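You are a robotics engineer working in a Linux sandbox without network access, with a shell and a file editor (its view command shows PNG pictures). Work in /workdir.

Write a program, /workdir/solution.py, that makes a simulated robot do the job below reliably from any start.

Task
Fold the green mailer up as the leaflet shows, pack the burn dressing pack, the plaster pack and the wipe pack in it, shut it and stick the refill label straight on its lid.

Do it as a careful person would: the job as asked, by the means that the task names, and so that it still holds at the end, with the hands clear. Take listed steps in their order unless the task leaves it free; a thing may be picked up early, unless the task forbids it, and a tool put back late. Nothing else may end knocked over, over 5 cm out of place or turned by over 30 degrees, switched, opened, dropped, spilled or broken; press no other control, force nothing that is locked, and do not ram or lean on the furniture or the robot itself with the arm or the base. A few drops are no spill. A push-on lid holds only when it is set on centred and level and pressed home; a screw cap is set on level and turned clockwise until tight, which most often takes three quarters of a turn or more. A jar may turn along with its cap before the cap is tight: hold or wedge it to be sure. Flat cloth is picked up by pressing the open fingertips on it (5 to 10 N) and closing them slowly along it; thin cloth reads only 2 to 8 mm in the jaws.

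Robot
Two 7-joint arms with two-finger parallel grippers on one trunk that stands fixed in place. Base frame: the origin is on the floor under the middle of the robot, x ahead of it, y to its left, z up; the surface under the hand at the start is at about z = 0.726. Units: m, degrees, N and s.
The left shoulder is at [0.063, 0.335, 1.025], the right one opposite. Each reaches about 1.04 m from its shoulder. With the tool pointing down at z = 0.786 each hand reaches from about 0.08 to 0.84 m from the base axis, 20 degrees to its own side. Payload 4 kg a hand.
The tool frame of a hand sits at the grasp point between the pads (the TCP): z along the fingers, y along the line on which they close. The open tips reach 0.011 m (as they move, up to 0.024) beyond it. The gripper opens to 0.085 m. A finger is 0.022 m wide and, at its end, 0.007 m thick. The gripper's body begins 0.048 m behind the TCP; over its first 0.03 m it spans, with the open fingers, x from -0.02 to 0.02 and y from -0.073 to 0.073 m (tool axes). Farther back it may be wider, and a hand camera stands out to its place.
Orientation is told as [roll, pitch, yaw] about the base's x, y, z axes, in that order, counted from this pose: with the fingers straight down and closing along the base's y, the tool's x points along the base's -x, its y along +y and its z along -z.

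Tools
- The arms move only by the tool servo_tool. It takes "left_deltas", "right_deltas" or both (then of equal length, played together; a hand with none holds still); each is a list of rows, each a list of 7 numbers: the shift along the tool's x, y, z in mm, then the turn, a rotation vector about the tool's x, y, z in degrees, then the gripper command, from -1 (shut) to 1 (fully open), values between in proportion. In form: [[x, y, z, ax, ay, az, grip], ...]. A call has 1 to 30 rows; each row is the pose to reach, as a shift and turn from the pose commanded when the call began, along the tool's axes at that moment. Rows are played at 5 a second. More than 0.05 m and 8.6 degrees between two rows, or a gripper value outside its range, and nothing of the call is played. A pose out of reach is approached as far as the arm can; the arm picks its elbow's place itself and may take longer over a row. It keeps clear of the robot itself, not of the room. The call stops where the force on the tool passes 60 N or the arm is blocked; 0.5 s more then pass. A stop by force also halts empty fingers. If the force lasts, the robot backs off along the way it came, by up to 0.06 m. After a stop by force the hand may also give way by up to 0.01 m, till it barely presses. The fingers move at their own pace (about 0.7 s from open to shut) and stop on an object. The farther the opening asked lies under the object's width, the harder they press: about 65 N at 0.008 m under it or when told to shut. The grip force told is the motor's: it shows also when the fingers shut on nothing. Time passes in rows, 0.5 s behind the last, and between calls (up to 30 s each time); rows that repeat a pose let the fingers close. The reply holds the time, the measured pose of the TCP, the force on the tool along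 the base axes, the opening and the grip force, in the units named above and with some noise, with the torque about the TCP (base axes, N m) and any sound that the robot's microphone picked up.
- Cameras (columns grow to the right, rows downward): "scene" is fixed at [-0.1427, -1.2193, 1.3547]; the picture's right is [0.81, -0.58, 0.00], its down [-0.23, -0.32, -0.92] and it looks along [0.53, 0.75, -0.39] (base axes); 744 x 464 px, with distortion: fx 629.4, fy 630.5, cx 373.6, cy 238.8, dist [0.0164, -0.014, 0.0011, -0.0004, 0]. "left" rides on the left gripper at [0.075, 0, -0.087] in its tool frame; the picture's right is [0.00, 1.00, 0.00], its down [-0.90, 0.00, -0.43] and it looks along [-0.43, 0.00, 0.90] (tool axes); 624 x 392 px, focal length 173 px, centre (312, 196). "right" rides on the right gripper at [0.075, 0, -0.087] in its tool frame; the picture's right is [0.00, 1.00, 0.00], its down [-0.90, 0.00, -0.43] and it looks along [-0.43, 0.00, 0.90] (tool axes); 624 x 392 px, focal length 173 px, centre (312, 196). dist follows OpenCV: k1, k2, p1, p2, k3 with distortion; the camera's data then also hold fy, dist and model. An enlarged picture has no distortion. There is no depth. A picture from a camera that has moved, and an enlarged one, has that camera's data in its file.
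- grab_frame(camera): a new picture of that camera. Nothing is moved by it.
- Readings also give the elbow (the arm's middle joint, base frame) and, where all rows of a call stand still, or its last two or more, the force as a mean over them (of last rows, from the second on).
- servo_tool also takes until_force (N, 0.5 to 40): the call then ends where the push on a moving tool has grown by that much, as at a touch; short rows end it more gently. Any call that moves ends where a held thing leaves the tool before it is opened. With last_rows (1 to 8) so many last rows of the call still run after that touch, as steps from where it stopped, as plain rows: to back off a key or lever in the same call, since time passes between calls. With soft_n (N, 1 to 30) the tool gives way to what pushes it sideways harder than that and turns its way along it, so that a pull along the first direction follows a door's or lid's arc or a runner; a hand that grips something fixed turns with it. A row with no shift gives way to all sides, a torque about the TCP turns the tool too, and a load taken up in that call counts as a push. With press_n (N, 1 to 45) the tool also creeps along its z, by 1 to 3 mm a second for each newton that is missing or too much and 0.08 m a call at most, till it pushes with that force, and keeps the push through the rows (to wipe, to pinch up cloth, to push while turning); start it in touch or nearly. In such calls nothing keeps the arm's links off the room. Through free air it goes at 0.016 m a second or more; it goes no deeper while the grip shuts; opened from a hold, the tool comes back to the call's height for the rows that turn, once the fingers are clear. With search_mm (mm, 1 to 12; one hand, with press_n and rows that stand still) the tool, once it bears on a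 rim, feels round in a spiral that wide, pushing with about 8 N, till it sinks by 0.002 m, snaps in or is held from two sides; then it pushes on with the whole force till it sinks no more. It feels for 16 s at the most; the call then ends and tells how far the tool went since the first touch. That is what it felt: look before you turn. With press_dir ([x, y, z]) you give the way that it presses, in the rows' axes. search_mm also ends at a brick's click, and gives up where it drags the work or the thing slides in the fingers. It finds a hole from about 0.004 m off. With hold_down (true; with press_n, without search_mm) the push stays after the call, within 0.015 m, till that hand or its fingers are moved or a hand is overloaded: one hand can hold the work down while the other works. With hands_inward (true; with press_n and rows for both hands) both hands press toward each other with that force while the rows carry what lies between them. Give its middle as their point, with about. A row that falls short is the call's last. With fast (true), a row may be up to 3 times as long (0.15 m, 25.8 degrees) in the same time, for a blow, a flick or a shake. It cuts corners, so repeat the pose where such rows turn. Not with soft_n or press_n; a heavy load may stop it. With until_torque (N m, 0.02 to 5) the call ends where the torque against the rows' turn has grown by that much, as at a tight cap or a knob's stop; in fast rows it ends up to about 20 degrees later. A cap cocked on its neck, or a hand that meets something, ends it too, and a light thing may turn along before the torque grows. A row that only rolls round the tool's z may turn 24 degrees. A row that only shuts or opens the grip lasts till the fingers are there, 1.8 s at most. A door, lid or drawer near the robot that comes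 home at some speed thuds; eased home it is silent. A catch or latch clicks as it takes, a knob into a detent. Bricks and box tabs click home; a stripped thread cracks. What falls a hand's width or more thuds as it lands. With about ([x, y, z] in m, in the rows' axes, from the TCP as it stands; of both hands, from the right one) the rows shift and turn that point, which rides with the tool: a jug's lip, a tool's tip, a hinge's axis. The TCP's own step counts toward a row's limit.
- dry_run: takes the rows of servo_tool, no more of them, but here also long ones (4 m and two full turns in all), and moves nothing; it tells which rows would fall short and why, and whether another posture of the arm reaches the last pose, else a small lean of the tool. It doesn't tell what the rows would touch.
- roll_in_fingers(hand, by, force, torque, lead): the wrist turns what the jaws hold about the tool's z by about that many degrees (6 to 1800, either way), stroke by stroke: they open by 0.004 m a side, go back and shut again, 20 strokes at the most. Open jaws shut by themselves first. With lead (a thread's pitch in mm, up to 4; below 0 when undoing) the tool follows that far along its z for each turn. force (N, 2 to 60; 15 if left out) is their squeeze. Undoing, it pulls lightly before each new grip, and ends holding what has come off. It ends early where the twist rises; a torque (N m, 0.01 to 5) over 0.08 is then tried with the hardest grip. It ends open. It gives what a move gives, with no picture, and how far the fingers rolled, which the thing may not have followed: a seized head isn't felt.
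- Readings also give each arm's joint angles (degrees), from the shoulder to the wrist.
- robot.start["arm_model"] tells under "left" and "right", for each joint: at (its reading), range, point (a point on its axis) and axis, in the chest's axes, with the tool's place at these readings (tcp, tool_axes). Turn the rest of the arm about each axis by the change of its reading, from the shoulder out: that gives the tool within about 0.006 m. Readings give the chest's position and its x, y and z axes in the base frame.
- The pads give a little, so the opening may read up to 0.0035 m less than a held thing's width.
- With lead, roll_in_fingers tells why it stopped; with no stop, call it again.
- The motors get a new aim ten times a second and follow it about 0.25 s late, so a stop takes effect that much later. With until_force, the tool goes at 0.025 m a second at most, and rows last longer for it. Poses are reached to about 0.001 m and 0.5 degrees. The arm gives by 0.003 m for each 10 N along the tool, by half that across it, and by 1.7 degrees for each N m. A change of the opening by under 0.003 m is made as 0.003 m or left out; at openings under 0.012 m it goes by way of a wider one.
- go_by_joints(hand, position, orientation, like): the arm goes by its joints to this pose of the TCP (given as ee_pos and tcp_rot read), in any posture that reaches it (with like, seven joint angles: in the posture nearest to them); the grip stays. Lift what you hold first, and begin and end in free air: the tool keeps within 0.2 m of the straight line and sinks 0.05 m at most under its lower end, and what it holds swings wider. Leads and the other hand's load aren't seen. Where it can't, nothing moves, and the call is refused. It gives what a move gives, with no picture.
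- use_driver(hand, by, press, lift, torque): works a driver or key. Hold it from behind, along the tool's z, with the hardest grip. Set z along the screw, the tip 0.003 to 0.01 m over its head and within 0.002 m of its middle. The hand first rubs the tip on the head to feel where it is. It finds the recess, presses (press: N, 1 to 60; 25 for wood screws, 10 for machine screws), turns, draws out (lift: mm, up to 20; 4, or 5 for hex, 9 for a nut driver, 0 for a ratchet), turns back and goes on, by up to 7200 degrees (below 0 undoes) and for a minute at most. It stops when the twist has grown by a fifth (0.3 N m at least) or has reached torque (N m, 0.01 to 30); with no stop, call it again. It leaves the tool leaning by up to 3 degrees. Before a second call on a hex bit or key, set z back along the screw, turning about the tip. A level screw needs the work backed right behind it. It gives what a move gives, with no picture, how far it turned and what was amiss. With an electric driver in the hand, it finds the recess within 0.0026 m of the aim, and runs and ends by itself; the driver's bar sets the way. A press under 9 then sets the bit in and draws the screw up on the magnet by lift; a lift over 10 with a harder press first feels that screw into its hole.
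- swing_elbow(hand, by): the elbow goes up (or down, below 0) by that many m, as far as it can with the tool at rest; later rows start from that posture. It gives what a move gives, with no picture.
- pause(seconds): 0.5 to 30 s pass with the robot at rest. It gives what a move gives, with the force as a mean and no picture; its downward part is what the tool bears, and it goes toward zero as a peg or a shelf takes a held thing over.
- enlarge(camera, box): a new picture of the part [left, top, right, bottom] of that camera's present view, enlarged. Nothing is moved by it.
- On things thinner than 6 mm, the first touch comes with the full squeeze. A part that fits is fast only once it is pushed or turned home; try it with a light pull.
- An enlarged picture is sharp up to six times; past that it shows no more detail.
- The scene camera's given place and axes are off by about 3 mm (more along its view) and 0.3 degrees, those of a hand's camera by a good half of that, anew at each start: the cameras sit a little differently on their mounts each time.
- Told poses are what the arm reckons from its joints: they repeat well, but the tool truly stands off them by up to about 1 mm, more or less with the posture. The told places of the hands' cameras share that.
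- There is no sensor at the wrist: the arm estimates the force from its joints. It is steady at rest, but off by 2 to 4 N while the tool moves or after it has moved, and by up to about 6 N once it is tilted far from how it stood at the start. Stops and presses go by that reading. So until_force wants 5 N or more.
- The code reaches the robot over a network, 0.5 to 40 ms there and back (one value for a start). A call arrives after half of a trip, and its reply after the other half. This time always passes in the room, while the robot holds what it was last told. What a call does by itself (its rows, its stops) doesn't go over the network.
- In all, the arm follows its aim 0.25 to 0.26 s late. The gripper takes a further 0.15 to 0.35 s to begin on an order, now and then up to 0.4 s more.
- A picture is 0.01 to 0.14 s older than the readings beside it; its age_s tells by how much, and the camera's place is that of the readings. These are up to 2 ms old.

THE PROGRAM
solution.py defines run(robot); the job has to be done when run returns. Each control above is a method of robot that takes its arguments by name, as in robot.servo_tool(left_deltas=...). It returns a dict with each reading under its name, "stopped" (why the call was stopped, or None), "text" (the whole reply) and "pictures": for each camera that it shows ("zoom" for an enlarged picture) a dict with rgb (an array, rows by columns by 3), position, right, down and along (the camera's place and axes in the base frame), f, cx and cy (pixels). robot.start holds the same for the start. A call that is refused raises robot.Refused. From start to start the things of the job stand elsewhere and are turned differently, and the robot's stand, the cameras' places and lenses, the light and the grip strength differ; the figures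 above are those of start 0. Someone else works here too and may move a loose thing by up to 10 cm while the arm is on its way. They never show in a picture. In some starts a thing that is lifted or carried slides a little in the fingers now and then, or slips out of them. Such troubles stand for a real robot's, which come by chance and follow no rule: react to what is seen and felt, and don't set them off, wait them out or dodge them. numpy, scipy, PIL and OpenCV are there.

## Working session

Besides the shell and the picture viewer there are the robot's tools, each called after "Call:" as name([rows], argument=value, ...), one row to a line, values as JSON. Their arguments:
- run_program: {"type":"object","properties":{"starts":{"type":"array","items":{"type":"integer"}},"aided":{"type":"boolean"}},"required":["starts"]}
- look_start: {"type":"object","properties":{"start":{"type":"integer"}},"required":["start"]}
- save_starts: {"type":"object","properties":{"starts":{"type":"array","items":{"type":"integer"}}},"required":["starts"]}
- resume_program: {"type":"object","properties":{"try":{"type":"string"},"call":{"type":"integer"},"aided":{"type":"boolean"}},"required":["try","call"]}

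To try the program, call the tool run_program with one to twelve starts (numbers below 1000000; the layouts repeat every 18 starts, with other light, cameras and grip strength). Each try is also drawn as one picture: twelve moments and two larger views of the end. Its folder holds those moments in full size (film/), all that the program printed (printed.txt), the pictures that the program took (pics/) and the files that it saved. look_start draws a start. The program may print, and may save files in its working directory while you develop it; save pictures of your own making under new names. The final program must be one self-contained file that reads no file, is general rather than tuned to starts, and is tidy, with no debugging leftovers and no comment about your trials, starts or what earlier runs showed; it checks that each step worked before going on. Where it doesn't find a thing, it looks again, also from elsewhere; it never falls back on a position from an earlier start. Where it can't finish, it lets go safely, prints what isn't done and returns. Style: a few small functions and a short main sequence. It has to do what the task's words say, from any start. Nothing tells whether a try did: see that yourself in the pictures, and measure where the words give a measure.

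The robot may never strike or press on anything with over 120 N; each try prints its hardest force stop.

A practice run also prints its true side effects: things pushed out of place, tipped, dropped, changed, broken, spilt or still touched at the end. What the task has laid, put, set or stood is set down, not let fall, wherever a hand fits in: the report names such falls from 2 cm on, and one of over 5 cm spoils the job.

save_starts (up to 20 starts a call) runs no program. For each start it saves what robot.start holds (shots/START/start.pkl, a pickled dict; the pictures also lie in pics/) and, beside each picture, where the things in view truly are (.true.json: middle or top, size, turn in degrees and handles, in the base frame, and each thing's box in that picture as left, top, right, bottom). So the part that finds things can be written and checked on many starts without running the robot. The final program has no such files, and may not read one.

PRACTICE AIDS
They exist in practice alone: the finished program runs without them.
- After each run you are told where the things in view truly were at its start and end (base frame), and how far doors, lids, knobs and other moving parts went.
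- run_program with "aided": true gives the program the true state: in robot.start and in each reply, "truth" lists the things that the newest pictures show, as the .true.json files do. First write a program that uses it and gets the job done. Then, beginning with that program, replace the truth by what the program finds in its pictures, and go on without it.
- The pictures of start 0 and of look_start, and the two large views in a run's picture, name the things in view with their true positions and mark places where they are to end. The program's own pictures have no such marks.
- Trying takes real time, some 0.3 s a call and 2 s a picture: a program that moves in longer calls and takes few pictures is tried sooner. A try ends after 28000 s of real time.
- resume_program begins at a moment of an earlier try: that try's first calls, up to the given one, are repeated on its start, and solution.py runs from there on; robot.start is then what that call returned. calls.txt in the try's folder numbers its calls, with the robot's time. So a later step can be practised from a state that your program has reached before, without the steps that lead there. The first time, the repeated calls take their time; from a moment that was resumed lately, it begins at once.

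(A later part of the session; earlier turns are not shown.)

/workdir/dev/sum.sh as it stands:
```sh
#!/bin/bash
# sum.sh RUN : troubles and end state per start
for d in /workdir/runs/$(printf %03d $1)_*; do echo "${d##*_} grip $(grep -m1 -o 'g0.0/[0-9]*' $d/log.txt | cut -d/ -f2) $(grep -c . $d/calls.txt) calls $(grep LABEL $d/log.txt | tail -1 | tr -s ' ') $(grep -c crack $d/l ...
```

Call:
run_program(starts=[24,26,27,28,29,31,33,34,35,18], aided=true)

```text
start 24: the program ran to its end; ended at 1224 s after 516 calls; force stops 0; side effects: none; picture: runs/070_start24/film.png
truly, at the start (base frame, m): green mailer middle [0.567, 0.004, 0.727], turned -95.0 degrees; burn dressing pack middle [0.612, -0.397, 0.738], turned -113.0 degrees; green mailer inside top [0.571, 0.003, 0.729], turned -95.0 degrees; plaster pack middle [0.536, -0.365, 0.738], turned -115.0 degrees; wipe pack middle [0.691, -0.429, 0.738], turned -111.0 degrees; refill label middle [0.54, 0.365, 0.801], turned -94.0 degrees; green mailer left front ear middle [0.483, 0.134, 0.727], turned to -0.0 degrees (shut 90.0, open 0.0); green mailer left outer wall middle [0.578, 0.136, 0.727], turned to 0.0 degrees (shut 90.0, open 0.0); green mailer left wall top middle [0.582, 0.174, 0.727], turned to 0.0 degrees (shut 90.0, open 0.0); green mailer left inner wall middle [0.585, 0.211, 0.727], turned to 0.0 degrees (shut 90.0, open 0.0); refill tray middle [0.612, -0.397, 0.733], turned -113.0 degrees; green mailer front wall middle [0.471, 0.012, 0.727], turned to 0.0 degrees (shut 90.0, open 0.0); green mailer left back ear middle [0.672, 0.117, 0.727], turned to 0.0 degrees (shut 90.0, open 0.0); label feeder middle [0.577, 0.362, 0.763], turned -94.0 degrees; green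 mailer back wall middle [0.662, -0.005, 0.727], turned to -0.0 degrees (shut 90.0, open 0.0); green mailer left lid wing middle [0.767, 0.099, 0.727], turned to 0.0 degrees (shut 90.0, open 0.0)
truly, at the end (base frame, m): refill label middle [0.615, -0.062, 0.796], turned -90.0 degrees; green mailer lid middle [0.613, -0.045, 0.794], turned to 91.5 degrees (shut 90.0, open 0.0); green mailer right wall top middle [0.612, -0.14, 0.797], turned to 85.6 degrees (shut 90.0, open 0.0); green mailer left wall top middle [0.612, 0.05, 0.797], turned to 85.9 degrees (shut 90.0, open 0.0); green mailer front wall middle [0.551, -0.045, 0.762], turned to 89.4 degrees (shut 90.0, open 0.0); green mailer tuck flap middle [0.554, -0.045, 0.761], turned to 88.1 degrees (shut 90.0, open 0.0); green mailer right lid wing middle [0.614, -0.132, 0.768], turned to 89.1 degrees (shut 90.0, open 0.0); green mailer back wall middle [0.673, -0.045, 0.762], turned to 90.7 degrees (shut 90.0, open 0.0); green mailer right inner wall middle [0.612, -0.136, 0.763], turned to 93.8 degrees (shut 90.0, open 0.0); green mailer left lid wing middle [0.614, 0.043, 0.768], turned to 88.8 degrees (shut 90.0, open 0.0); green mailer right outer wall middle [0.612, -0.143, 0.762], turned to 89.6 degrees (shut 90.0, open 0.0); green mailer left inner wall middle [0.612, 0.047, 0.763], turned to 93.8 degrees (shut 90.0, open 0.0); green mailer left outer wall middle [0.612, 0.054, 0.762], turned to 89.6 degrees (shut 90.0, open 0.0); label feeder middle [0.577, 0.362, 0.763], turned -94.0 degrees; refill tray middle [0.612, -0.397, 0.733], turned -113.0 degrees; mailer leaflet middle [1.018, -0.042, 0.859], turned -91.0 degrees
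truly, parts that move: green mailer left front ear turns from 90 (shut) to 0 (open) degrees: -0 at the start, -14.9 to 171.7 on the way, 89.6 at the end; green mailer left outer wall turns from 90 (shut) to 0 (open) degrees: 0 at the start, -0.6 to 90.4 on the way, 89.6 at the end; green mailer left wall top turns from 90 (shut) to 0 (open) degrees: 0 at the start, 0 to 99.3 on the way, 85.9 at the end; green mailer left inner wall turns from 90 (shut) to 0 (open) degrees: 0 at the start, 0 to 110.1 on the way, 93.8 at the end; green mailer front wall turns from 90 (shut) to 0 (open) degrees: 0 at the start, 0 to 142.1 on the way, 89.4 at the end; green mailer left back ear turns from 90 (shut) to 0 (open) degrees: 0 at the start, -13.4 to 119.5 on the way, 89.6 at the end; green mailer back wall turns from 90 (shut) to 0 (open) degrees: -0 at the start, -0.8 to 148 on the way, 90.7 at the end; green mailer left lid wing turns from 90 (shut) to 0 (open) degrees: 0 at the start, 0 to 90.5 on the way, 88.8 at the end
Trying to roll the right wall in: the side wall's tabs did not click home.
Trying to roll the right wall in: the side wall's tabs did not click home.
Trying to roll the right wall in: the side wall's tabs did not click home.
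Trying to roll the left wall in: the side wall's tabs did not click home.

start 26: the program ran to its end; ended at 994 s after 449 calls; force stops 0; side effects: none; picture: runs/070_start26/film.png
truly, at the start (base frame, m): green mailer middle [0.581, 0.034, 0.737], turned -69.0 degrees; burn dressing pack middle [0.607, -0.409, 0.747], turned -14.0 degrees; green mailer inside top [0.585, 0.035, 0.738], turned -69.0 degrees; plaster pack middle [0.587, -0.489, 0.747], turned -16.0 degrees; wipe pack middle [0.627, -0.326, 0.747], turned -12.0 degrees; refill label middle [0.615, 0.386, 0.81], turned -83.0 degrees; refill tray middle [0.607, -0.409, 0.742], turned -14.0 degrees; green mailer left outer wall middle [0.534, 0.158, 0.737], turned to 0.0 degrees (shut 90.0, open 0.0); green mailer left wall top middle [0.521, 0.194, 0.737], turned to 0.0 degrees (shut 90.0, open 0.0); green mailer left front ear middle [0.449, 0.115, 0.737], turned to -0.0 degrees (shut 90.0, open 0.0); green mailer right inner wall middle [0.654, -0.161, 0.737], turned to 0.0 degrees (shut 90.0, open 0.0); green mailer left inner wall middle [0.508, 0.229, 0.737], turned to 0.0 degrees (shut 90.0, open 0.0); green mailer left back ear middle [0.626, 0.182, 0.737], turned to 0.0 degrees (shut 90.0, open 0.0); green mailer right front ear middle [0.536, -0.114, 0.737], turned to -0.0 degrees (shut 90.0, open 0.0); green mailer front wall middle [0.491, 0.0, 0.737], turned to 0.0 degrees (shut 90.0, open 0.0); green mailer right wall top middle [0.641, -0.126, 0.737], turned to 0.0 degrees (shut 90.0, open 0.0)
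truly, at the end (base frame, m): refill label middle [0.633, -0.062, 0.805], turned -91.0 degrees; green mailer lid middle [0.632, -0.044, 0.803], turned to 91.5 degrees (shut 90.0, open 0.0); green mailer right wall top middle [0.632, -0.139, 0.806], turned to 86.2 degrees (shut 90.0, open 0.0); green mailer left wall top middle [0.63, 0.051, 0.806], turned to 85.4 degrees (shut 90.0, open 0.0); green mailer front wall middle [0.57, -0.045, 0.771], turned to 89.6 degrees (shut 90.0, open 0.0); green mailer tuck flap middle [0.573, -0.045, 0.77], turned to 88.1 degrees (shut 90.0, open 0.0); green mailer right lid wing middle [0.634, -0.132, 0.778], turned to 89.1 degrees (shut 90.0, open 0.0); green mailer back wall middle [0.692, -0.044, 0.771], turned to 90.7 degrees (shut 90.0, open 0.0); green mailer right inner wall middle [0.632, -0.136, 0.772], turned to 93.2 degrees (shut 90.0, open 0.0); green mailer left lid wing middle [0.632, 0.043, 0.778], turned to 89.0 degrees (shut 90.0, open 0.0); green mailer right outer wall middle [0.632, -0.143, 0.772], turned to 89.6 degrees (shut 90.0, open 0.0); green mailer left inner wall middle [0.63, 0.047, 0.772], turned to 94.1 degrees (shut 90.0, open 0.0); green mailer left outer wall middle [0.63, 0.054, 0.772], turned to 89.6 degrees (shut 90.0, open 0.0); label feeder middle [0.652, 0.391, 0.773], turned -83.0 degrees; refill tray middle [0.607, -0.409, 0.742], turned -14.0 degrees
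truly, parts that move: green mailer left outer wall turns from 90 (shut) to 0 (open) degrees: 0 at the start, -0.7 to 90.4 on the way, 89.6 at the end; green mailer left wall top turns from 90 (shut) to 0 (open) degrees: 0 at the start, 0 to 99.3 on the way, 85.4 at the end; green mailer left front ear turns from 90 (shut) to 0 (open) degrees: -0 at the start, -14.8 to 172 on the way, 89.6 at the end; green mailer right inner wall turns from 90 (shut) to 0 (open) degrees: 0 at the start, 0 to 109.7 on the way, 93.2 at the end; green mailer left inner wall turns from 90 (shut) to 0 (open) degrees: 0 at the start, 0 to 109.6 on the way, 94.1 at the end; green mailer left back ear turns from 90 (shut) to 0 (open) degrees: 0 at the start, -14.6 to 119.3 on the way, 89.6 at the end; green mailer right front ear turns from 90 (shut) to 0 (open) degrees: -0 at the start, -14.8 to 172 on the way, 89.6 at the end; green mailer front wall turns from 90 (shut) to 0 (open) degrees: 0 at the start, 0 to 142.1 on the way, 89.6 at the end
Trying to roll the right wall in: the side wall's tabs did not click home.

start 27: the program ran to its end; ended at 991 s after 472 calls; force stops 0; side effects: none; picture: runs/070_start27/film.png
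truly, at the start (base frame, m): green mailer middle [0.557, -0.024, 0.738], turned -107.0 degrees; burn dressing pack middle [0.566, -0.413, 0.749], turned -85.0 degrees; green mailer inside top [0.561, -0.025, 0.74], turned -107.0 degrees; plaster pack middle [0.483, -0.42, 0.749], turned -87.0 degrees; wipe pack middle [0.65, -0.406, 0.749], turned -83.0 degrees; refill label middle [0.522, 0.288, 0.812], turned -80.0 degrees; green mailer front wall middle [0.466, 0.003, 0.738], turned to 0.0 degrees (shut 90.0, open 0.0); green mailer left front ear middle [0.502, 0.12, 0.738], turned to -0.0 degrees (shut 90.0, open 0.0); green mailer left outer wall middle [0.596, 0.103, 0.738], turned to 0.0 degrees (shut 90.0, open 0.0); green mailer right front ear middle [0.432, -0.115, 0.738], turned to -0.0 degrees (shut 90.0, open 0.0); green mailer right inner wall middle [0.498, -0.224, 0.738], turned to 0.0 degrees (shut 90.0, open 0.0); green mailer left wall top middle [0.606, 0.14, 0.738], turned to 0.0 degrees (shut 90.0, open 0.0); green mailer right wall top middle [0.509, -0.188, 0.738], turned to 0.0 degrees (shut 90.0, open 0.0); green mailer right outer wall middle [0.519, -0.152, 0.738], turned to 0.0 degrees (shut 90.0, open 0.0); green mailer left inner wall middle [0.617, 0.175, 0.738], turned to 0.0 degrees (shut 90.0, open 0.0); green mailer back wall middle [0.65, -0.052, 0.738], turned to -0.0 degrees (shut 90.0, open 0.0)
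truly, at the end (base frame, m): wipe pack middle [0.652, -0.05, 0.78], turned 5.0 degrees; refill label middle [0.522, 0.288, 0.812], turned -80.0 degrees; green mailer left wall top middle [0.648, 0.046, 0.808], turned to 85.2 degrees (shut 90.0, open 0.0); green mailer left lid wing middle [0.643, 0.038, 0.809], turned to 88.6 degrees (shut 90.0, open 0.0); green mailer right wall top middle [0.659, -0.144, 0.808], turned to 85.6 degrees (shut 90.0, open 0.0); green mailer right lid wing middle [0.653, -0.137, 0.809], turned to 88.6 degrees (shut 90.0, open 0.0); label feeder middle [0.558, 0.294, 0.774], turned -80.0 degrees; green mailer left outer wall middle [0.648, 0.049, 0.773], turned to 89.6 degrees (shut 90.0, open 0.0); green mailer left inner wall middle [0.648, 0.042, 0.774], turned to 94.1 degrees (shut 90.0, open 0.0); green mailer tuck flap middle [0.576, -0.054, 0.846], turned to 44.2 degrees (shut 90.0, open 0.0); green mailer lid middle [0.659, -0.049, 0.832], turned to 64.5 degrees (shut 90.0, open 0.0); green mailer right outer wall middle [0.659, -0.148, 0.773], turned to 89.6 degrees (shut 90.0, open 0.0); green mailer right inner wall middle [0.659, -0.141, 0.774], turned to 93.8 degrees (shut 90.0, open 0.0); refill tray middle [0.566, -0.413, 0.744], turned -85.0 degrees; green mailer front wall middle [0.593, -0.053, 0.773], turned to 90.8 degrees (shut 90.0, open 0.0); green mailer back wall middle [0.714, -0.046, 0.773], turned to 91.1 degrees (shut 90.0, open 0.0)
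truly, parts that move: green mailer front wall turns from 90 (shut) to 0 (open) degrees: 0 at the start, 0 to 138.2 on the way, 90.8 at the end; green mailer left front ear turns from 90 (shut) to 0 (open) degrees: -0 at the start, -6.7 to 172 on the way, 89.7 at the end; green mailer left outer wall turns from 90 (shut) to 0 (open) degrees: 0 at the start, -0.4 to 90.4 on the way, 89.6 at the end; green mailer right front ear turns from 90 (shut) to 0 (open) degrees: -0 at the start, -6.7 to 171.1 on the way, 89.6 at the end; green mailer right inner wall turns from 90 (shut) to 0 (open) degrees: 0 at the start, -0.5 to 109.2 on the way, 93.8 at the end; green mailer left wall top turns from 90 (shut) to 0 (open) degrees: 0 at the start, -0.2 to 99.3 on the way, 85.2 at the end; green mailer right wall top turns from 90 (shut) to 0 (open) degrees: 0 at the start, 0 to 99.2 on the way, 85.6 at the end; green mailer right outer wall turns from 90 (shut) to 0 (open) degrees: 0 at the start, -0.2 to 90.7 on the way, 89.6 at the end
Trying to shut the lid: the lid is not shut.
Trying to shut the lid: the lid is not shut.
Trying to shut the lid: the lid is not shut.
Trying to shut the lid: the lid is not shut.
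Trying to shut the lid: the lid is not shut.
Stopped, as a step keeps failing. Not done: shut the lid, lay the label on the lid, press the label on

start 28: the program ran to its end; ended at 1019 s after 470 calls; force stops 0; side effects: none; picture: runs/070_start28/film.png
truly, at the start (base frame, m): green mailer middle [0.582, -0.061, 0.723], turned -82.0 degrees; burn dressing pack middle [0.589, -0.516, 0.734], turned 109.0 degrees; green mailer inside top [0.586, -0.06, 0.725], turned -82.0 degrees; plaster pack middle [0.668, -0.489, 0.734], turned 107.0 degrees; wipe pack middle [0.509, -0.543, 0.734], turned 111.0 degrees; refill label middle [0.614, 0.28, 0.797], turned -115.0 degrees; refill tray middle [0.589, -0.516, 0.729], turned 109.0 degrees; green mailer left outer wall middle [0.563, 0.071, 0.723], turned to 0.0 degrees (shut 90.0, open 0.0); green mailer right inner wall middle [0.612, -0.267, 0.723], turned to 0.0 degrees (shut 90.0, open 0.0); green mailer left front ear middle [0.471, 0.047, 0.723], turned to -0.0 degrees (shut 90.0, open 0.0); green mailer left wall top middle [0.557, 0.108, 0.723], turned to 0.0 degrees (shut 90.0, open 0.0); green mailer front wall middle [0.487, -0.075, 0.723], turned to 0.0 degrees (shut 90.0, open 0.0); green mailer left inner wall middle [0.552, 0.145, 0.723], turned to 0.0 degrees (shut 90.0, open 0.0); green mailer left back ear middle [0.658, 0.074, 0.723], turned to 0.0 degrees (shut 90.0, open 0.0); green mailer back wall middle [0.677, -0.047, 0.723], turned to -0.0 degrees (shut 90.0, open 0.0); green mailer right wall top middle [0.607, -0.23, 0.723], turned to 0.0 degrees (shut 90.0, open 0.0)
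truly, at the end (base frame, m): green mailer middle [0.65, -0.063, 0.723], turned -86.0 degrees; wipe pack middle [0.642, -0.061, 0.765], turned -173.0 degrees; refill label middle [0.614, 0.28, 0.797], turned -115.0 degrees; green mailer left wall top middle [0.643, 0.032, 0.793], turned to 82.6 degrees (shut 90.0, open 0.0); green mailer left lid wing middle [0.639, 0.024, 0.797], turned to 88.5 degrees (shut 90.0, open 0.0); label feeder middle [0.647, 0.264, 0.759], turned -115.0 degrees; green mailer right lid wing middle [0.651, -0.151, 0.797], turned to 88.6 degrees (shut 90.0, open 0.0); green mailer right wall top middle [0.657, -0.158, 0.793], turned to 82.7 degrees (shut 90.0, open 0.0); green mailer tuck flap middle [0.574, -0.069, 0.838], turned to 43.4 degrees (shut 90.0, open 0.0); green mailer left outer wall middle [0.643, 0.035, 0.758], turned to 89.7 degrees (shut 90.0, open 0.0); green mailer left inner wall middle [0.644, 0.028, 0.759], turned to 96.9 degrees (shut 90.0, open 0.0); green mailer right outer wall middle [0.657, -0.162, 0.758], turned to 89.6 degrees (shut 90.0, open 0.0); green mailer right inner wall middle [0.657, -0.154, 0.759], turned to 96.7 degrees (shut 90.0, open 0.0); green mailer lid middle [0.657, -0.063, 0.82], turned to 61.7 degrees (shut 90.0, open 0.0); green mailer front wall middle [0.589, -0.068, 0.758], turned to 90.8 degrees (shut 90.0, open 0.0); green mailer back wall middle [0.711, -0.059, 0.758], turned to 91.1 degrees (shut 90.0, open 0.0)
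truly, parts that move: green mailer left outer wall turns from 90 (shut) to 0 (open) degrees: 0 at the start, 0 to 90.4 on the way, 89.7 at the end; green mailer right inner wall turns from 90 (shut) to 0 (open) degrees: 0 at the start, 0 to 99.1 on the way, 96.7 at the end; green mailer left front ear turns from 90 (shut) to 0 (open) degrees: -0 at the start, -3.2 to 172 on the way, 89.9 at the end; green mailer left wall top turns from 90 (shut) to 0 (open) degrees: 0 at the start, 0 to 99.3 on the way, 82.6 at the end; green mailer front wall turns from 90 (shut) to 0 (open) degrees: 0 at the start, 0 to 136.1 on the way, 90.8 at the end; green mailer left inner wall turns from 90 (shut) to 0 (open) degrees: 0 at the start, -0.2 to 110.1 on the way, 96.9 at the end; green mailer left back ear turns from 90 (shut) to 0 (open) degrees: 0 at the start, -8.4 to 123.6 on the way, 89.6 at the end; green mailer back wall turns from 90 (shut) to 0 (open) degrees: -0 at the start, -0.5 to 146.3 on the way, 91.1 at the end
Trying to shut the lid: the lid is not shut.
Trying to shut the lid: the lid is not shut.
Trying to shut the lid: the lid is not shut.
Trying to shut the lid: the lid is not shut.
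Trying to shut the lid: the lid is not shut.
Stopped, as a step keeps failing. Not done: shut the lid, lay the label on the lid, press the label on

start 29: the program ran to its end; ended at 985 s after 468 calls; force stops 0; side effects: none; picture: runs/070_start29/film.png
truly, at the start (base frame, m): green mailer middle [0.584, -0.021, 0.723], turned -121.0 degrees; burn dressing pack middle [0.5, -0.445, 0.734], turned 167.0 degrees; green mailer inside top [0.587, -0.023, 0.725], turned -121.0 degrees; plaster pack middle [0.52, -0.364, 0.734], turned 165.0 degrees; wipe pack middle [0.481, -0.528, 0.734], turned 169.0 degrees; refill label middle [0.593, 0.35, 0.797], turned -111.0 degrees; refill tray middle [0.5, -0.445, 0.729], turned 167.0 degrees; green mailer right front ear middle [0.44, -0.079, 0.723], turned to -0.0 degrees (shut 90.0, open 0.0); green mailer front wall middle [0.501, 0.027, 0.723], turned to 0.0 degrees (shut 90.0, open 0.0); green mailer right inner wall middle [0.478, -0.2, 0.723], turned to 0.0 degrees (shut 90.0, open 0.0); green mailer right wall top middle [0.497, -0.168, 0.723], turned to 0.0 degrees (shut 90.0, open 0.0); green mailer right back ear middle [0.603, -0.175, 0.723], turned to 0.0 degrees (shut 90.0, open 0.0); green mailer left front ear middle [0.565, 0.132, 0.723], turned to -0.0 degrees (shut 90.0, open 0.0); green mailer right outer wall middle [0.516, -0.136, 0.723], turned to 0.0 degrees (shut 90.0, open 0.0); green mailer right lid wing middle [0.691, -0.215, 0.723], turned to 0.0 degrees (shut 90.0, open 0.0); green mailer left outer wall middle [0.652, 0.093, 0.723], turned to 0.0 degrees (shut 90.0, open 0.0)
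truly, at the end (base frame, m): green mailer middle [0.652, -0.043, 0.723], turned -85.0 degrees; wipe pack middle [0.648, -0.042, 0.765], turned -174.0 degrees; refill label middle [0.593, 0.35, 0.797], turned -111.0 degrees; green mailer left wall top middle [0.644, 0.051, 0.793], turned to 83.4 degrees (shut 90.0, open 0.0); green mailer left lid wing middle [0.64, 0.043, 0.79], turned to 88.7 degrees (shut 90.0, open 0.0); green mailer right wall top middle [0.66, -0.138, 0.792], turned to 85.0 degrees (shut 90.0, open 0.0); green mailer right lid wing middle [0.654, -0.131, 0.79], turned to 88.7 degrees (shut 90.0, open 0.0); green mailer left outer wall middle [0.644, 0.055, 0.758], turned to 89.6 degrees (shut 90.0, open 0.0); green mailer left inner wall middle [0.645, 0.048, 0.759], turned to 96.0 degrees (shut 90.0, open 0.0); label feeder middle [0.628, 0.337, 0.759], turned -111.0 degrees; green mailer tuck flap middle [0.573, -0.05, 0.824], turned to 46.0 degrees (shut 90.0, open 0.0); green mailer lid middle [0.657, -0.043, 0.814], turned to 67.2 degrees (shut 90.0, open 0.0); green mailer right outer wall middle [0.661, -0.142, 0.758], turned to 89.6 degrees (shut 90.0, open 0.0); green mailer right inner wall middle [0.66, -0.134, 0.759], turned to 94.4 degrees (shut 90.0, open 0.0); green mailer front wall middle [0.592, -0.048, 0.757], turned to 90.9 degrees (shut 90.0, open 0.0); green mailer back wall middle [0.713, -0.038, 0.758], turned to 91.1 degrees (shut 90.0, open 0.0)
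truly, parts that move: green mailer right front ear turns from 90 (shut) to 0 (open) degrees: -0 at the start, -7.8 to 172 on the way, 89.6 at the end; green mailer front wall turns from 90 (shut) to 0 (open) degrees: 0 at the start, 0 to 138.7 on the way, 90.9 at the end; green mailer right inner wall turns from 90 (shut) to 0 (open) degrees: 0 at the start, 0 to 109.6 on the way, 94.4 at the end; green mailer right wall top turns from 90 (shut) to 0 (open) degrees: 0 at the start, 0 to 99.1 on the way, 85 at the end; green mailer right back ear turns from 90 (shut) to 0 (open) degrees: 0 at the start, -33.5 to 118.4 on the way, 89.6 at the end; green mailer left front ear turns from 90 (shut) to 0 (open) degrees: -0 at the start, -7.8 to 172 on the way, 89.6 at the end; green mailer right outer wall turns from 90 (shut) to 0 (open) degrees: 0 at the start, -0.1 to 90.5 on the way, 89.6 at the end; green mailer right lid wing turns from 90 (shut) to 0 (open) degrees: 0 at the start, 0 to 90.7 on the way, 88.7 at the end
Trying to shut the lid: the lid is not shut.
Trying to shut the lid: the lid is not shut.
Trying to shut the lid: the lid is not shut.
Trying to shut the lid: the lid is not shut.
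Trying to shut the lid: the lid is not shut.
Stopped, as a step keeps failing. Not done: shut the lid, lay the label on the lid, press the label on

start 31: the program ran to its end; ended at 967 s after 468 calls; force stops 0; side effects: none; picture: runs/070_start31/film.png
truly, at the start (base frame, m): green mailer middle [0.588, 0.103, 0.733], turned -81.0 degrees; burn dressing pack middle [0.665, -0.332, 0.744], turned -10.0 degrees; green mailer inside top [0.592, 0.104, 0.735], turned -81.0 degrees; plaster pack middle [0.651, -0.414, 0.744], turned -12.0 degrees; wipe pack middle [0.68, -0.248, 0.744], turned -8.0 degrees; refill label middle [0.463, 0.404, 0.807], turned -78.0 degrees; green mailer front wall middle [0.493, 0.087, 0.733], turned to 0.0 degrees (shut 90.0, open 0.0); green mailer left front ear middle [0.474, 0.208, 0.733], turned to -0.0 degrees (shut 90.0, open 0.0); green mailer right inner wall middle [0.622, -0.102, 0.733], turned to 0.0 degrees (shut 90.0, open 0.0); green mailer left outer wall middle [0.566, 0.234, 0.733], turned to 0.0 degrees (shut 90.0, open 0.0); green mailer right front ear middle [0.514, -0.033, 0.733], turned to -0.0 degrees (shut 90.0, open 0.0); green mailer right wall top middle [0.615, -0.066, 0.733], turned to 0.0 degrees (shut 90.0, open 0.0); green mailer left wall top middle [0.56, 0.271, 0.733], turned to 0.0 degrees (shut 90.0, open 0.0); refill tray middle [0.665, -0.332, 0.739], turned -10.0 degrees; green mailer right outer wall middle [0.609, -0.028, 0.733], turned to 0.0 degrees (shut 90.0, open 0.0); green mailer left inner wall middle [0.554, 0.308, 0.733], turned to 0.0 degrees (shut 90.0, open 0.0)
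truly, at the end (base frame, m): green mailer middle [0.68, -0.026, 0.733], turned -93.0 degrees; burn dressing pack middle [0.677, -0.023, 0.743], turned -2.0 degrees; green mailer inside top [0.684, -0.027, 0.735], turned -93.0 degrees; plaster pack middle [0.678, -0.023, 0.759], turned -2.0 degrees; wipe pack middle [0.674, -0.024, 0.775], turned -2.0 degrees; refill label middle [0.463, 0.404, 0.807], turned -78.0 degrees; green mailer left lid wing middle [0.709, 0.075, 0.852], turned to 51.0 degrees (shut 90.0, open 0.0); green mailer right lid wing middle [0.697, -0.13, 0.852], turned to 53.3 degrees (shut 90.0, open 0.0); green mailer tuck flap middle [0.672, -0.026, 0.91], turned to 80.4 degrees (shut 90.0, open 0.0); green mailer left wall top middle [0.685, 0.069, 0.802], turned to 93.2 degrees (shut 90.0, open 0.0); green mailer right wall top middle [0.674, -0.121, 0.802], turned to 90.9 degrees (shut 90.0, open 0.0); green mailer left front ear middle [0.651, 0.07, 0.766], turned to 90.0 degrees (shut 90.0, open 0.0); green mailer left outer wall middle [0.685, 0.072, 0.768], turned to 89.6 degrees (shut 90.0, open 0.0); green mailer left inner wall middle [0.684, 0.065, 0.768], turned to 86.2 degrees (shut 90.0, open 0.0); green mailer lid middle [0.722, -0.029, 0.859], turned to 20.3 degrees (shut 90.0, open 0.0); green mailer right outer wall middle [0.674, -0.125, 0.768], turned to 89.6 degrees (shut 90.0, open 0.0)
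truly, parts that move: green mailer front wall turns from 90 (shut) to 0 (open) degrees: 0 at the start, 0 to 137.9 on the way, 90.2 at the end; green mailer left front ear turns from 90 (shut) to 0 (open) degrees: -0 at the start, -6.1 to 171.5 on the way, 90 at the end; green mailer right inner wall turns from 90 (shut) to 0 (open) degrees: 0 at the start, -0.2 to 109.7 on the way, 90.8 at the end; green mailer left outer wall turns from 90 (shut) to 0 (open) degrees: 0 at the start, 0 to 90.4 on the way, 89.6 at the end; green mailer right front ear turns from 90 (shut) to 0 (open) degrees: -0 at the start, -6.1 to 172 on the way, 89.5 at the end; green mailer right wall top turns from 90 (shut) to 0 (open) degrees: 0 at the start, -0.1 to 99.1 on the way, 90.9 at the end; green mailer left wall top turns from 90 (shut) to 0 (open) degrees: 0 at the start, -0.2 to 99.1 on the way, 93.2 at the end; green mailer right outer wall turns from 90 (shut) to 0 (open) degrees: 0 at the start, 0 to 90.5 on the way, 89.6 at the end
Trying to shut the lid: the lid is not shut.
Trying to shut the lid: the lid is not shut.
Trying to shut the lid: the pressing finger slid off.
Trying to shut the lid: the pressing finger slid off.
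Trying to shut the lid: the lid is not shut.
Stopped, as a step keeps failing. Not done: shut the lid, lay the label on the lid, press the label on

start 33: the program ran to its end; ended at 1068 s after 494 calls; force stops 0; side effects: none; picture: runs/070_start33/film.png
truly, at the start (base frame, m): green mailer middle [0.586, 0.061, 0.736], turned -126.0 degrees; burn dressing pack middle [0.71, -0.402, 0.746], turned -177.0 degrees; green mailer inside top [0.589, 0.059, 0.737], turned -126.0 degrees; plaster pack middle [0.705, -0.319, 0.746], turned -179.0 degrees; wipe pack middle [0.715, -0.487, 0.746], turned -174.0 degrees; refill label middle [0.631, 0.395, 0.809], turned -122.0 degrees; refill tray middle [0.71, -0.402, 0.741], turned -177.0 degrees; green mailer front wall middle [0.508, 0.117, 0.736], turned to 0.0 degrees (shut 90.0, open 0.0); green mailer right front ear middle [0.438, 0.017, 0.736], turned to -0.0 degrees (shut 90.0, open 0.0); green mailer right outer wall middle [0.508, -0.047, 0.736], turned to 0.0 degrees (shut 90.0, open 0.0); green mailer right lid wing middle [0.675, -0.142, 0.736], turned to 0.0 degrees (shut 90.0, open 0.0); green mailer left front ear middle [0.581, 0.216, 0.736], turned to -0.0 degrees (shut 90.0, open 0.0); green mailer right wall top middle [0.486, -0.077, 0.736], turned to 0.0 degrees (shut 90.0, open 0.0); green mailer right inner wall middle [0.464, -0.107, 0.736], turned to 0.0 degrees (shut 90.0, open 0.0); green mailer right back ear middle [0.591, -0.093, 0.736], turned to 0.0 degrees (shut 90.0, open 0.0); green mailer left outer wall middle [0.664, 0.169, 0.736], turned to 0.0 degrees (shut 90.0, open 0.0)
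truly, at the end (base frame, m): refill label middle [0.661, -0.041, 0.804], turned -90.0 degrees; green mailer lid middle [0.656, -0.021, 0.802], turned to 91.5 degrees (shut 90.0, open 0.0); green mailer right wall top middle [0.658, -0.117, 0.805], turned to 85.4 degrees (shut 90.0, open 0.0); green mailer left wall top middle [0.653, 0.074, 0.805], turned to 82.1 degrees (shut 90.0, open 0.0); green mailer front wall middle [0.594, -0.023, 0.77], turned to 89.6 degrees (shut 90.0, open 0.0); green mailer right lid wing middle [0.659, -0.109, 0.777], turned to 89.1 degrees (shut 90.0, open 0.0); green mailer tuck flap middle [0.597, -0.023, 0.769], turned to 88.1 degrees (shut 90.0, open 0.0); green mailer right inner wall middle [0.658, -0.113, 0.771], turned to 94.0 degrees (shut 90.0, open 0.0); green mailer right outer wall middle [0.658, -0.12, 0.77], turned to 89.6 degrees (shut 90.0, open 0.0); green mailer back wall middle [0.717, -0.02, 0.77], turned to 90.7 degrees (shut 90.0, open 0.0); green mailer left lid wing middle [0.655, 0.066, 0.777], turned to 88.3 degrees (shut 90.0, open 0.0); green mailer left inner wall middle [0.653, 0.07, 0.772], turned to 98.1 degrees (shut 90.0, open 0.0); green mailer left outer wall middle [0.653, 0.077, 0.77], turned to 89.7 degrees (shut 90.0, open 0.0); label feeder middle [0.662, 0.376, 0.772], turned -122.0 degrees
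truly, parts that move: green mailer front wall turns from 90 (shut) to 0 (open) degrees: 0 at the start, 0 to 139.4 on the way, 89.6 at the end; green mailer right front ear turns from 90 (shut) to 0 (open) degrees: -0 at the start, -9.1 to 172 on the way, 89.6 at the end; green mailer right outer wall turns from 90 (shut) to 0 (open) degrees: 0 at the start, -1.1 to 90.5 on the way, 89.6 at the end; green mailer right lid wing turns from 90 (shut) to 0 (open) degrees: 0 at the start, -0.2 to 89.2 on the way, 89.1 at the end; green mailer left front ear turns from 90 (shut) to 0 (open) degrees: -0 at the start, -9.1 to 172 on the way, 89.6 at the end; green mailer right wall top turns from 90 (shut) to 0 (open) degrees: 0 at the start, 0 to 93.9 on the way, 85.4 at the end; green mailer right inner wall turns from 90 (shut) to 0 (open) degrees: 0 at the start, 0 to 109.9 on the way, 94 at the end; green mailer right back ear turns from 90 (shut) to 0 (open) degrees: 0 at the start, -34.9 to 118.9 on the way, 89.6 at the end
Trying to press the label on: the lid has come open.
Trying to press the label on: the lid has come open.
Trying to press the label on: the lid has come open.
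Trying to press the label on: the lid has come open.
Trying to press the label on: the lid has come open.
Stopped, as a step keeps failing. Not done: press the label on

start 34: the program ran to its end; ended at 877 s after 404 calls; force stops 0; side effects: none; picture: runs/070_start34/film.png
truly, at the start (base frame, m): green mailer middle [0.563, -0.019, 0.728], turned -107.0 degrees; burn dressing pack middle [0.689, -0.461, 0.739], turned 179.0 degrees; green mailer inside top [0.567, -0.02, 0.73], turned -107.0 degrees; plaster pack middle [0.69, -0.378, 0.739], turned 177.0 degrees; wipe pack middle [0.687, -0.546, 0.739], turned -179.0 degrees; refill label middle [0.631, 0.305, 0.802], turned -94.0 degrees; green mailer left front ear middle [0.507, 0.125, 0.728], turned to -0.0 degrees (shut 90.0, open 0.0); green mailer left outer wall middle [0.601, 0.108, 0.728], turned to 0.0 degrees (shut 90.0, open 0.0); green mailer left wall top middle [0.612, 0.145, 0.728], turned to 0.0 degrees (shut 90.0, open 0.0); green mailer front wall middle [0.471, 0.008, 0.728], turned to 0.0 degrees (shut 90.0, open 0.0); green mailer left inner wall middle [0.622, 0.18, 0.728], turned to 0.0 degrees (shut 90.0, open 0.0); green mailer left back ear middle [0.689, 0.071, 0.728], turned to 0.0 degrees (shut 90.0, open 0.0); green mailer back wall middle [0.655, -0.047, 0.728], turned to -0.0 degrees (shut 90.0, open 0.0); label feeder middle [0.668, 0.303, 0.764], turned -94.0 degrees; refill tray middle [0.689, -0.461, 0.734], turned 179.0 degrees; green mailer right front ear middle [0.437, -0.109, 0.728], turned to -0.0 degrees (shut 90.0, open 0.0)
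truly, at the end (base frame, m): refill label middle [0.635, -0.062, 0.797], turned -89.0 degrees; green mailer lid middle [0.633, -0.046, 0.795], turned to 91.5 degrees (shut 90.0, open 0.0); green mailer right wall top middle [0.634, -0.141, 0.798], turned to 83.2 degrees (shut 90.0, open 0.0); green mailer left wall top middle [0.63, 0.049, 0.798], turned to 86.1 degrees (shut 90.0, open 0.0); green mailer front wall middle [0.57, -0.047, 0.763], turned to 89.6 degrees (shut 90.0, open 0.0); green mailer tuck flap middle [0.573, -0.047, 0.762], turned to 88.1 degrees (shut 90.0, open 0.0); green mailer right lid wing middle [0.635, -0.134, 0.769], turned to 88.1 degrees (shut 90.0, open 0.0); green mailer back wall middle [0.693, -0.045, 0.763], turned to 90.7 degrees (shut 90.0, open 0.0); green mailer left lid wing middle [0.631, 0.041, 0.769], turned to 88.9 degrees (shut 90.0, open 0.0); green mailer right inner wall middle [0.634, -0.138, 0.764], turned to 97.1 degrees (shut 90.0, open 0.0); green mailer right outer wall middle [0.634, -0.145, 0.763], turned to 89.7 degrees (shut 90.0, open 0.0); green mailer left inner wall middle [0.63, 0.045, 0.764], turned to 93.5 degrees (shut 90.0, open 0.0); green mailer left outer wall middle [0.63, 0.052, 0.763], turned to 89.6 degrees (shut 90.0, open 0.0); label feeder middle [0.668, 0.303, 0.764], turned -94.0 degrees; mailer leaflet middle [0.987, -0.145, 0.86], turned -95.0 degrees
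truly, parts that move: green mailer left front ear turns from 90 (shut) to 0 (open) degrees: -0 at the start, -16.8 to 172 on the way, 89.6 at the end; green mailer left outer wall turns from 90 (shut) to 0 (open) degrees: 0 at the start, 0 to 90.4 on the way, 89.6 at the end; green mailer left wall top turns from 90 (shut) to 0 (open) degrees: 0 at the start, 0 to 99.2 on the way, 86.1 at the end; green mailer front wall turns from 90 (shut) to 0 (open) degrees: 0 at the start, 0 to 142.5 on the way, 89.6 at the end; green mailer left inner wall turns from 90 (shut) to 0 (open) degrees: 0 at the start, -0.1 to 103.9 on the way, 93.5 at the end; green mailer left back ear turns from 90 (shut) to 0 (open) degrees: 0 at the start, -14.8 to 118.5 on the way, 89.6 at the end; green mailer back wall turns from 90 (shut) to 0 (open) degrees: -0 at the start, -0 to 148.6 on the way, 90.7 at the end; green mailer right front ear turns from 90 (shut) to 0 (open) degrees: -0 at the start, -16.8 to 171.4 on the way, 89.6 at the end

start 35: the program ran to its end; ended at 1167 s after 554 calls; force stops 0; side effects: none; picture: runs/070_start35/film.png
truly, at the start (base frame, m): green mailer middle [0.57, -0.016, 0.731], turned -117.0 degrees; burn dressing pack middle [0.699, -0.492, 0.742], turned 180.0 degrees; green mailer inside top [0.573, -0.018, 0.733], turned -117.0 degrees; plaster pack middle [0.7, -0.409, 0.742], turned 177.0 degrees; wipe pack middle [0.698, -0.577, 0.742], turned -178.0 degrees; refill label middle [0.599, 0.295, 0.805], turned -87.0 degrees; green mailer left front ear middle [0.54, 0.136, 0.731], turned to -0.0 degrees (shut 90.0, open 0.0); green mailer left outer wall middle [0.63, 0.103, 0.731], turned to 0.0 degrees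 (shut 90.0, open 0.0); green mailer front wall middle [0.484, 0.027, 0.731], turned to 0.0 degrees (shut 90.0, open 0.0); green mailer left wall top middle [0.647, 0.137, 0.731], turned to 0.0 degrees (shut 90.0, open 0.0); green mailer left inner wall middle [0.663, 0.17, 0.731], turned to 0.0 degrees (shut 90.0, open 0.0); label feeder middle [0.636, 0.297, 0.767], turned -87.0 degrees; green mailer left back ear middle [0.71, 0.051, 0.731], turned to 0.0 degrees (shut 90.0, open 0.0); green mailer back wall middle [0.656, -0.059, 0.731], turned to -0.0 degrees (shut 90.0, open 0.0); green mailer right front ear middle [0.43, -0.083, 0.731], turned to -0.0 degrees (shut 90.0, open 0.0); green mailer right outer wall middle [0.51, -0.135, 0.731], turned to 0.0 degrees (shut 90.0, open 0.0)
truly, at the end (base frame, m): green mailer middle [0.657, -0.05, 0.731], turned -94.0 degrees; burn dressing pack middle [0.655, -0.049, 0.741], turned 177.0 degrees; green mailer inside top [0.661, -0.051, 0.733], turned -94.0 degrees; plaster pack middle [0.654, -0.05, 0.757], turned 177.0 degrees; wipe pack middle [0.654, -0.049, 0.773], turned 176.0 degrees; refill label middle [0.599, 0.295, 0.805], turned -87.0 degrees; green mailer left lid wing middle [0.688, 0.051, 0.851], turned to 50.9 degrees (shut 90.0, open 0.0); green mailer right lid wing middle [0.673, -0.156, 0.851], turned to 48.0 degrees (shut 90.0, open 0.0); green mailer tuck flap middle [0.65, -0.05, 0.906], turned to 85.5 degrees (shut 90.0, open 0.0); green mailer left wall top middle [0.664, 0.045, 0.8], turned to 92.9 degrees (shut 90.0, open 0.0); green mailer right wall top middle [0.65, -0.145, 0.8], turned to 91.4 degrees (shut 90.0, open 0.0); label feeder middle [0.636, 0.297, 0.767], turned -87.0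 degrees; green mailer lid middle [0.699, -0.054, 0.857], turned to 19.8 degrees (shut 90.0, open 0.0); green mailer left outer wall middle [0.664, 0.048, 0.766], turned to 89.6 degrees (shut 90.0, open 0.0); green mailer left inner wall middle [0.663, 0.041, 0.766], turned to 86.5 degrees (shut 90.0, open 0.0); green mailer right outer wall middle [0.649, -0.149, 0.766], turned to 89.6 degrees (shut 90.0, open 0.0)
truly, parts that move: green mailer left front ear turns from 90 (shut) to 0 (open) degrees: -0 at the start, -9.1 to 172 on the way, 89.6 at the end; green mailer left outer wall turns from 90 (shut) to 0 (open) degrees: 0 at the start, -0.2 to 90.4 on the way, 89.6 at the end; green mailer front wall turns from 90 (shut) to 0 (open) degrees: 0 at the start, 0 to 139.4 on the way, 90 at the end; green mailer left wall top turns from 90 (shut) to 0 (open) degrees: 0 at the start, 0 to 99.3 on the way, 92.9 at the end; green mailer left inner wall turns from 90 (shut) to 0 (open) degrees: 0 at the start, 0 to 104.9 on the way, 86.5 at the end; green mailer left back ear turns from 90 (shut) to 0 (open) degrees: 0 at the start, -10.7 to 120.8 on the way, 90 at the end; green mailer back wall turns from 90 (shut) to 0 (open) degrees: -0 at the start, -0 to 146.7 on the way, 89.4 at the end; green mailer right front ear turns from 90 (shut) to 0 (open) degrees: -0 at the start, -9.1 to 172 on the way, 89.7 at the end
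Trying to roll the right wall in: the side wall's tabs did not click home.
Trying to shut the lid: the lid is not shut.
Trying to shut the lid: the lid is not shut.
Trying to shut the lid: the lid is not shut.
Trying to shut the lid: the lid is not shut.
Trying to shut the lid: the lid is not shut.
Stopped, as a step keeps failing. Not done: shut the lid, lay the label on the lid, press the label on

start 18: the program ran to its end; ended at 851 s after 404 calls; force stops 0; side effects: none; picture: runs/070_start18/film.png
truly, at the start (base frame, m): green mailer middle [0.608, -0.09, 0.727], turned -118.0 degrees; burn dressing pack middle [0.599, -0.557, 0.737], turned 122.0 degrees; green mailer inside top [0.611, -0.092, 0.728], turned -118.0 degrees; plaster pack middle [0.67, -0.513, 0.737], turned 120.0 degrees; wipe pack middle [0.527, -0.602, 0.737], turned 124.0 degrees; refill label middle [0.563, 0.205, 0.8], turned -102.0 degrees; refill tray middle [0.599, -0.557, 0.732], turned 122.0 degrees; green mailer front wall middle [0.523, -0.045, 0.727], turned to 0.0 degrees (shut 90.0, open 0.0); green mailer right front ear middle [0.467, -0.154, 0.727], turned to -0.0 degrees (shut 90.0, open 0.0); green mailer left front ear middle [0.581, 0.063, 0.727], turned to -0.0 degrees (shut 90.0, open 0.0); green mailer right inner wall middle [0.511, -0.274, 0.727], turned to 0.0 degrees (shut 90.0, open 0.0); label feeder middle [0.599, 0.197, 0.763], turned -102.0 degrees; green mailer right wall top middle [0.528, -0.241, 0.727], turned to 0.0 degrees (shut 90.0, open 0.0); green mailer right back ear middle [0.634, -0.242, 0.727], turned to 0.0 degrees (shut 90.0, open 0.0); green mailer right outer wall middle [0.546, -0.208, 0.727], turned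 to 0.0 degrees (shut 90.0, open 0.0); green mailer left outer wall middle [0.67, 0.028, 0.727], turned to 0.0 degrees (shut 90.0, open 0.0)
truly, at the end (base frame, m): green mailer middle [0.637, -0.063, 0.727], turned -90.0 degrees; burn dressing pack middle [0.636, -0.062, 0.736], turned 180.0 degrees; green mailer inside top [0.641, -0.063, 0.728], turned -90.0 degrees; plaster pack middle [0.636, -0.063, 0.752], turned -180.0 degrees; wipe pack middle [0.636, -0.062, 0.768], turned -180.0 degrees; refill label middle [0.563, 0.205, 0.8], turned -102.0 degrees; green mailer tuck flap middle [0.637, -0.063, 0.934], turned to -0.0 degrees (shut 90.0, open 0.0); green mailer left lid wing middle [0.65, 0.027, 0.841], turned to 83.2 degrees (shut 90.0, open 0.0); green mailer right lid wing middle [0.649, -0.153, 0.841], turned to 83.5 degrees (shut 90.0, open 0.0); green mailer lid middle [0.673, -0.063, 0.851], turned to 22.8 degrees (shut 90.0, open 0.0); green mailer left wall top middle [0.637, 0.032, 0.796], turned to 84.7 degrees (shut 90.0, open 0.0); green mailer right wall top middle [0.637, -0.158, 0.796], turned to 82.6 degrees (shut 90.0, open 0.0); green mailer left outer wall middle [0.637, 0.035, 0.762], turned to 89.6 degrees (shut 90.0, open 0.0); green mailer left inner wall middle [0.637, 0.028, 0.763], turned to 94.6 degrees (shut 90.0, open 0.0); green mailer left front ear middle [0.603, 0.032, 0.76], turned to 89.6 degrees (shut 90.0, open 0.0); green mailer right outer wall middle [0.637, -0.162, 0.762], turned to 89.6 degrees (shut 90.0, open 0.0)
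truly, parts that move: green mailer front wall turns from 90 (shut) to 0 (open) degrees: 0 at the start, 0 to 135.9 on the way, 90.1 at the end; green mailer right front ear turns from 90 (shut) to 0 (open) degrees: -0 at the start, -2.9 to 172 on the way, 89.6 at the end; green mailer left front ear turns from 90 (shut) to 0 (open) degrees: -0 at the start, -2.9 to 172 on the way, 89.6 at the end; green mailer right inner wall turns from 90 (shut) to 0 (open) degrees: 0 at the start, 0 to 99.7 on the way, 96.8 at the end; green mailer right wall top turns from 90 (shut) to 0 (open) degrees: 0 at the start, 0 to 99 on the way, 82.6 at the end; green mailer right back ear turns from 90 (shut) to 0 (open) degrees: 0 at the start, -34.5 to 117.5 on the way, 89.6 at the end; green mailer right outer wall turns from 90 (shut) to 0 (open) degrees: 0 at the start, -0.8 to 90.6 on the way, 89.6 at the end; green mailer left outer wall turns from 90 (shut) to 0 (open) degrees: 0 at the start, 0 to 90.4 on the way, 89.6 at the end
Trying to fold the tuck flap: the pressing finger slid off.
Trying to fold the tuck flap: the pressing finger slid off.
Trying to fold the tuck flap: the pressing finger slid off.
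Trying to fold the tuck flap: the pressing finger slid off.
Trying to fold the tuck flap: the pressing finger slid off.
Stopped, as a step keeps failing. Not done: fold the tuck flap, shut the lid, lay the label on the lid, press the label on
```

```bash
cd /workdir; dev/sum.sh 69
```

```text
* grip   calls  grep: /workdir/runs/069_*/log.txt: No such file or directory
grep: /workdir/runs/069_*/calls.txt: No such file or directory
grep: /workdir/runs/069_*/log.txt: No such file or directory
grep: /workdir/runs/069_*/log.txt: No such file or directory
grep: /workdir/runs/069_*/log.txt: No such file or directory
```

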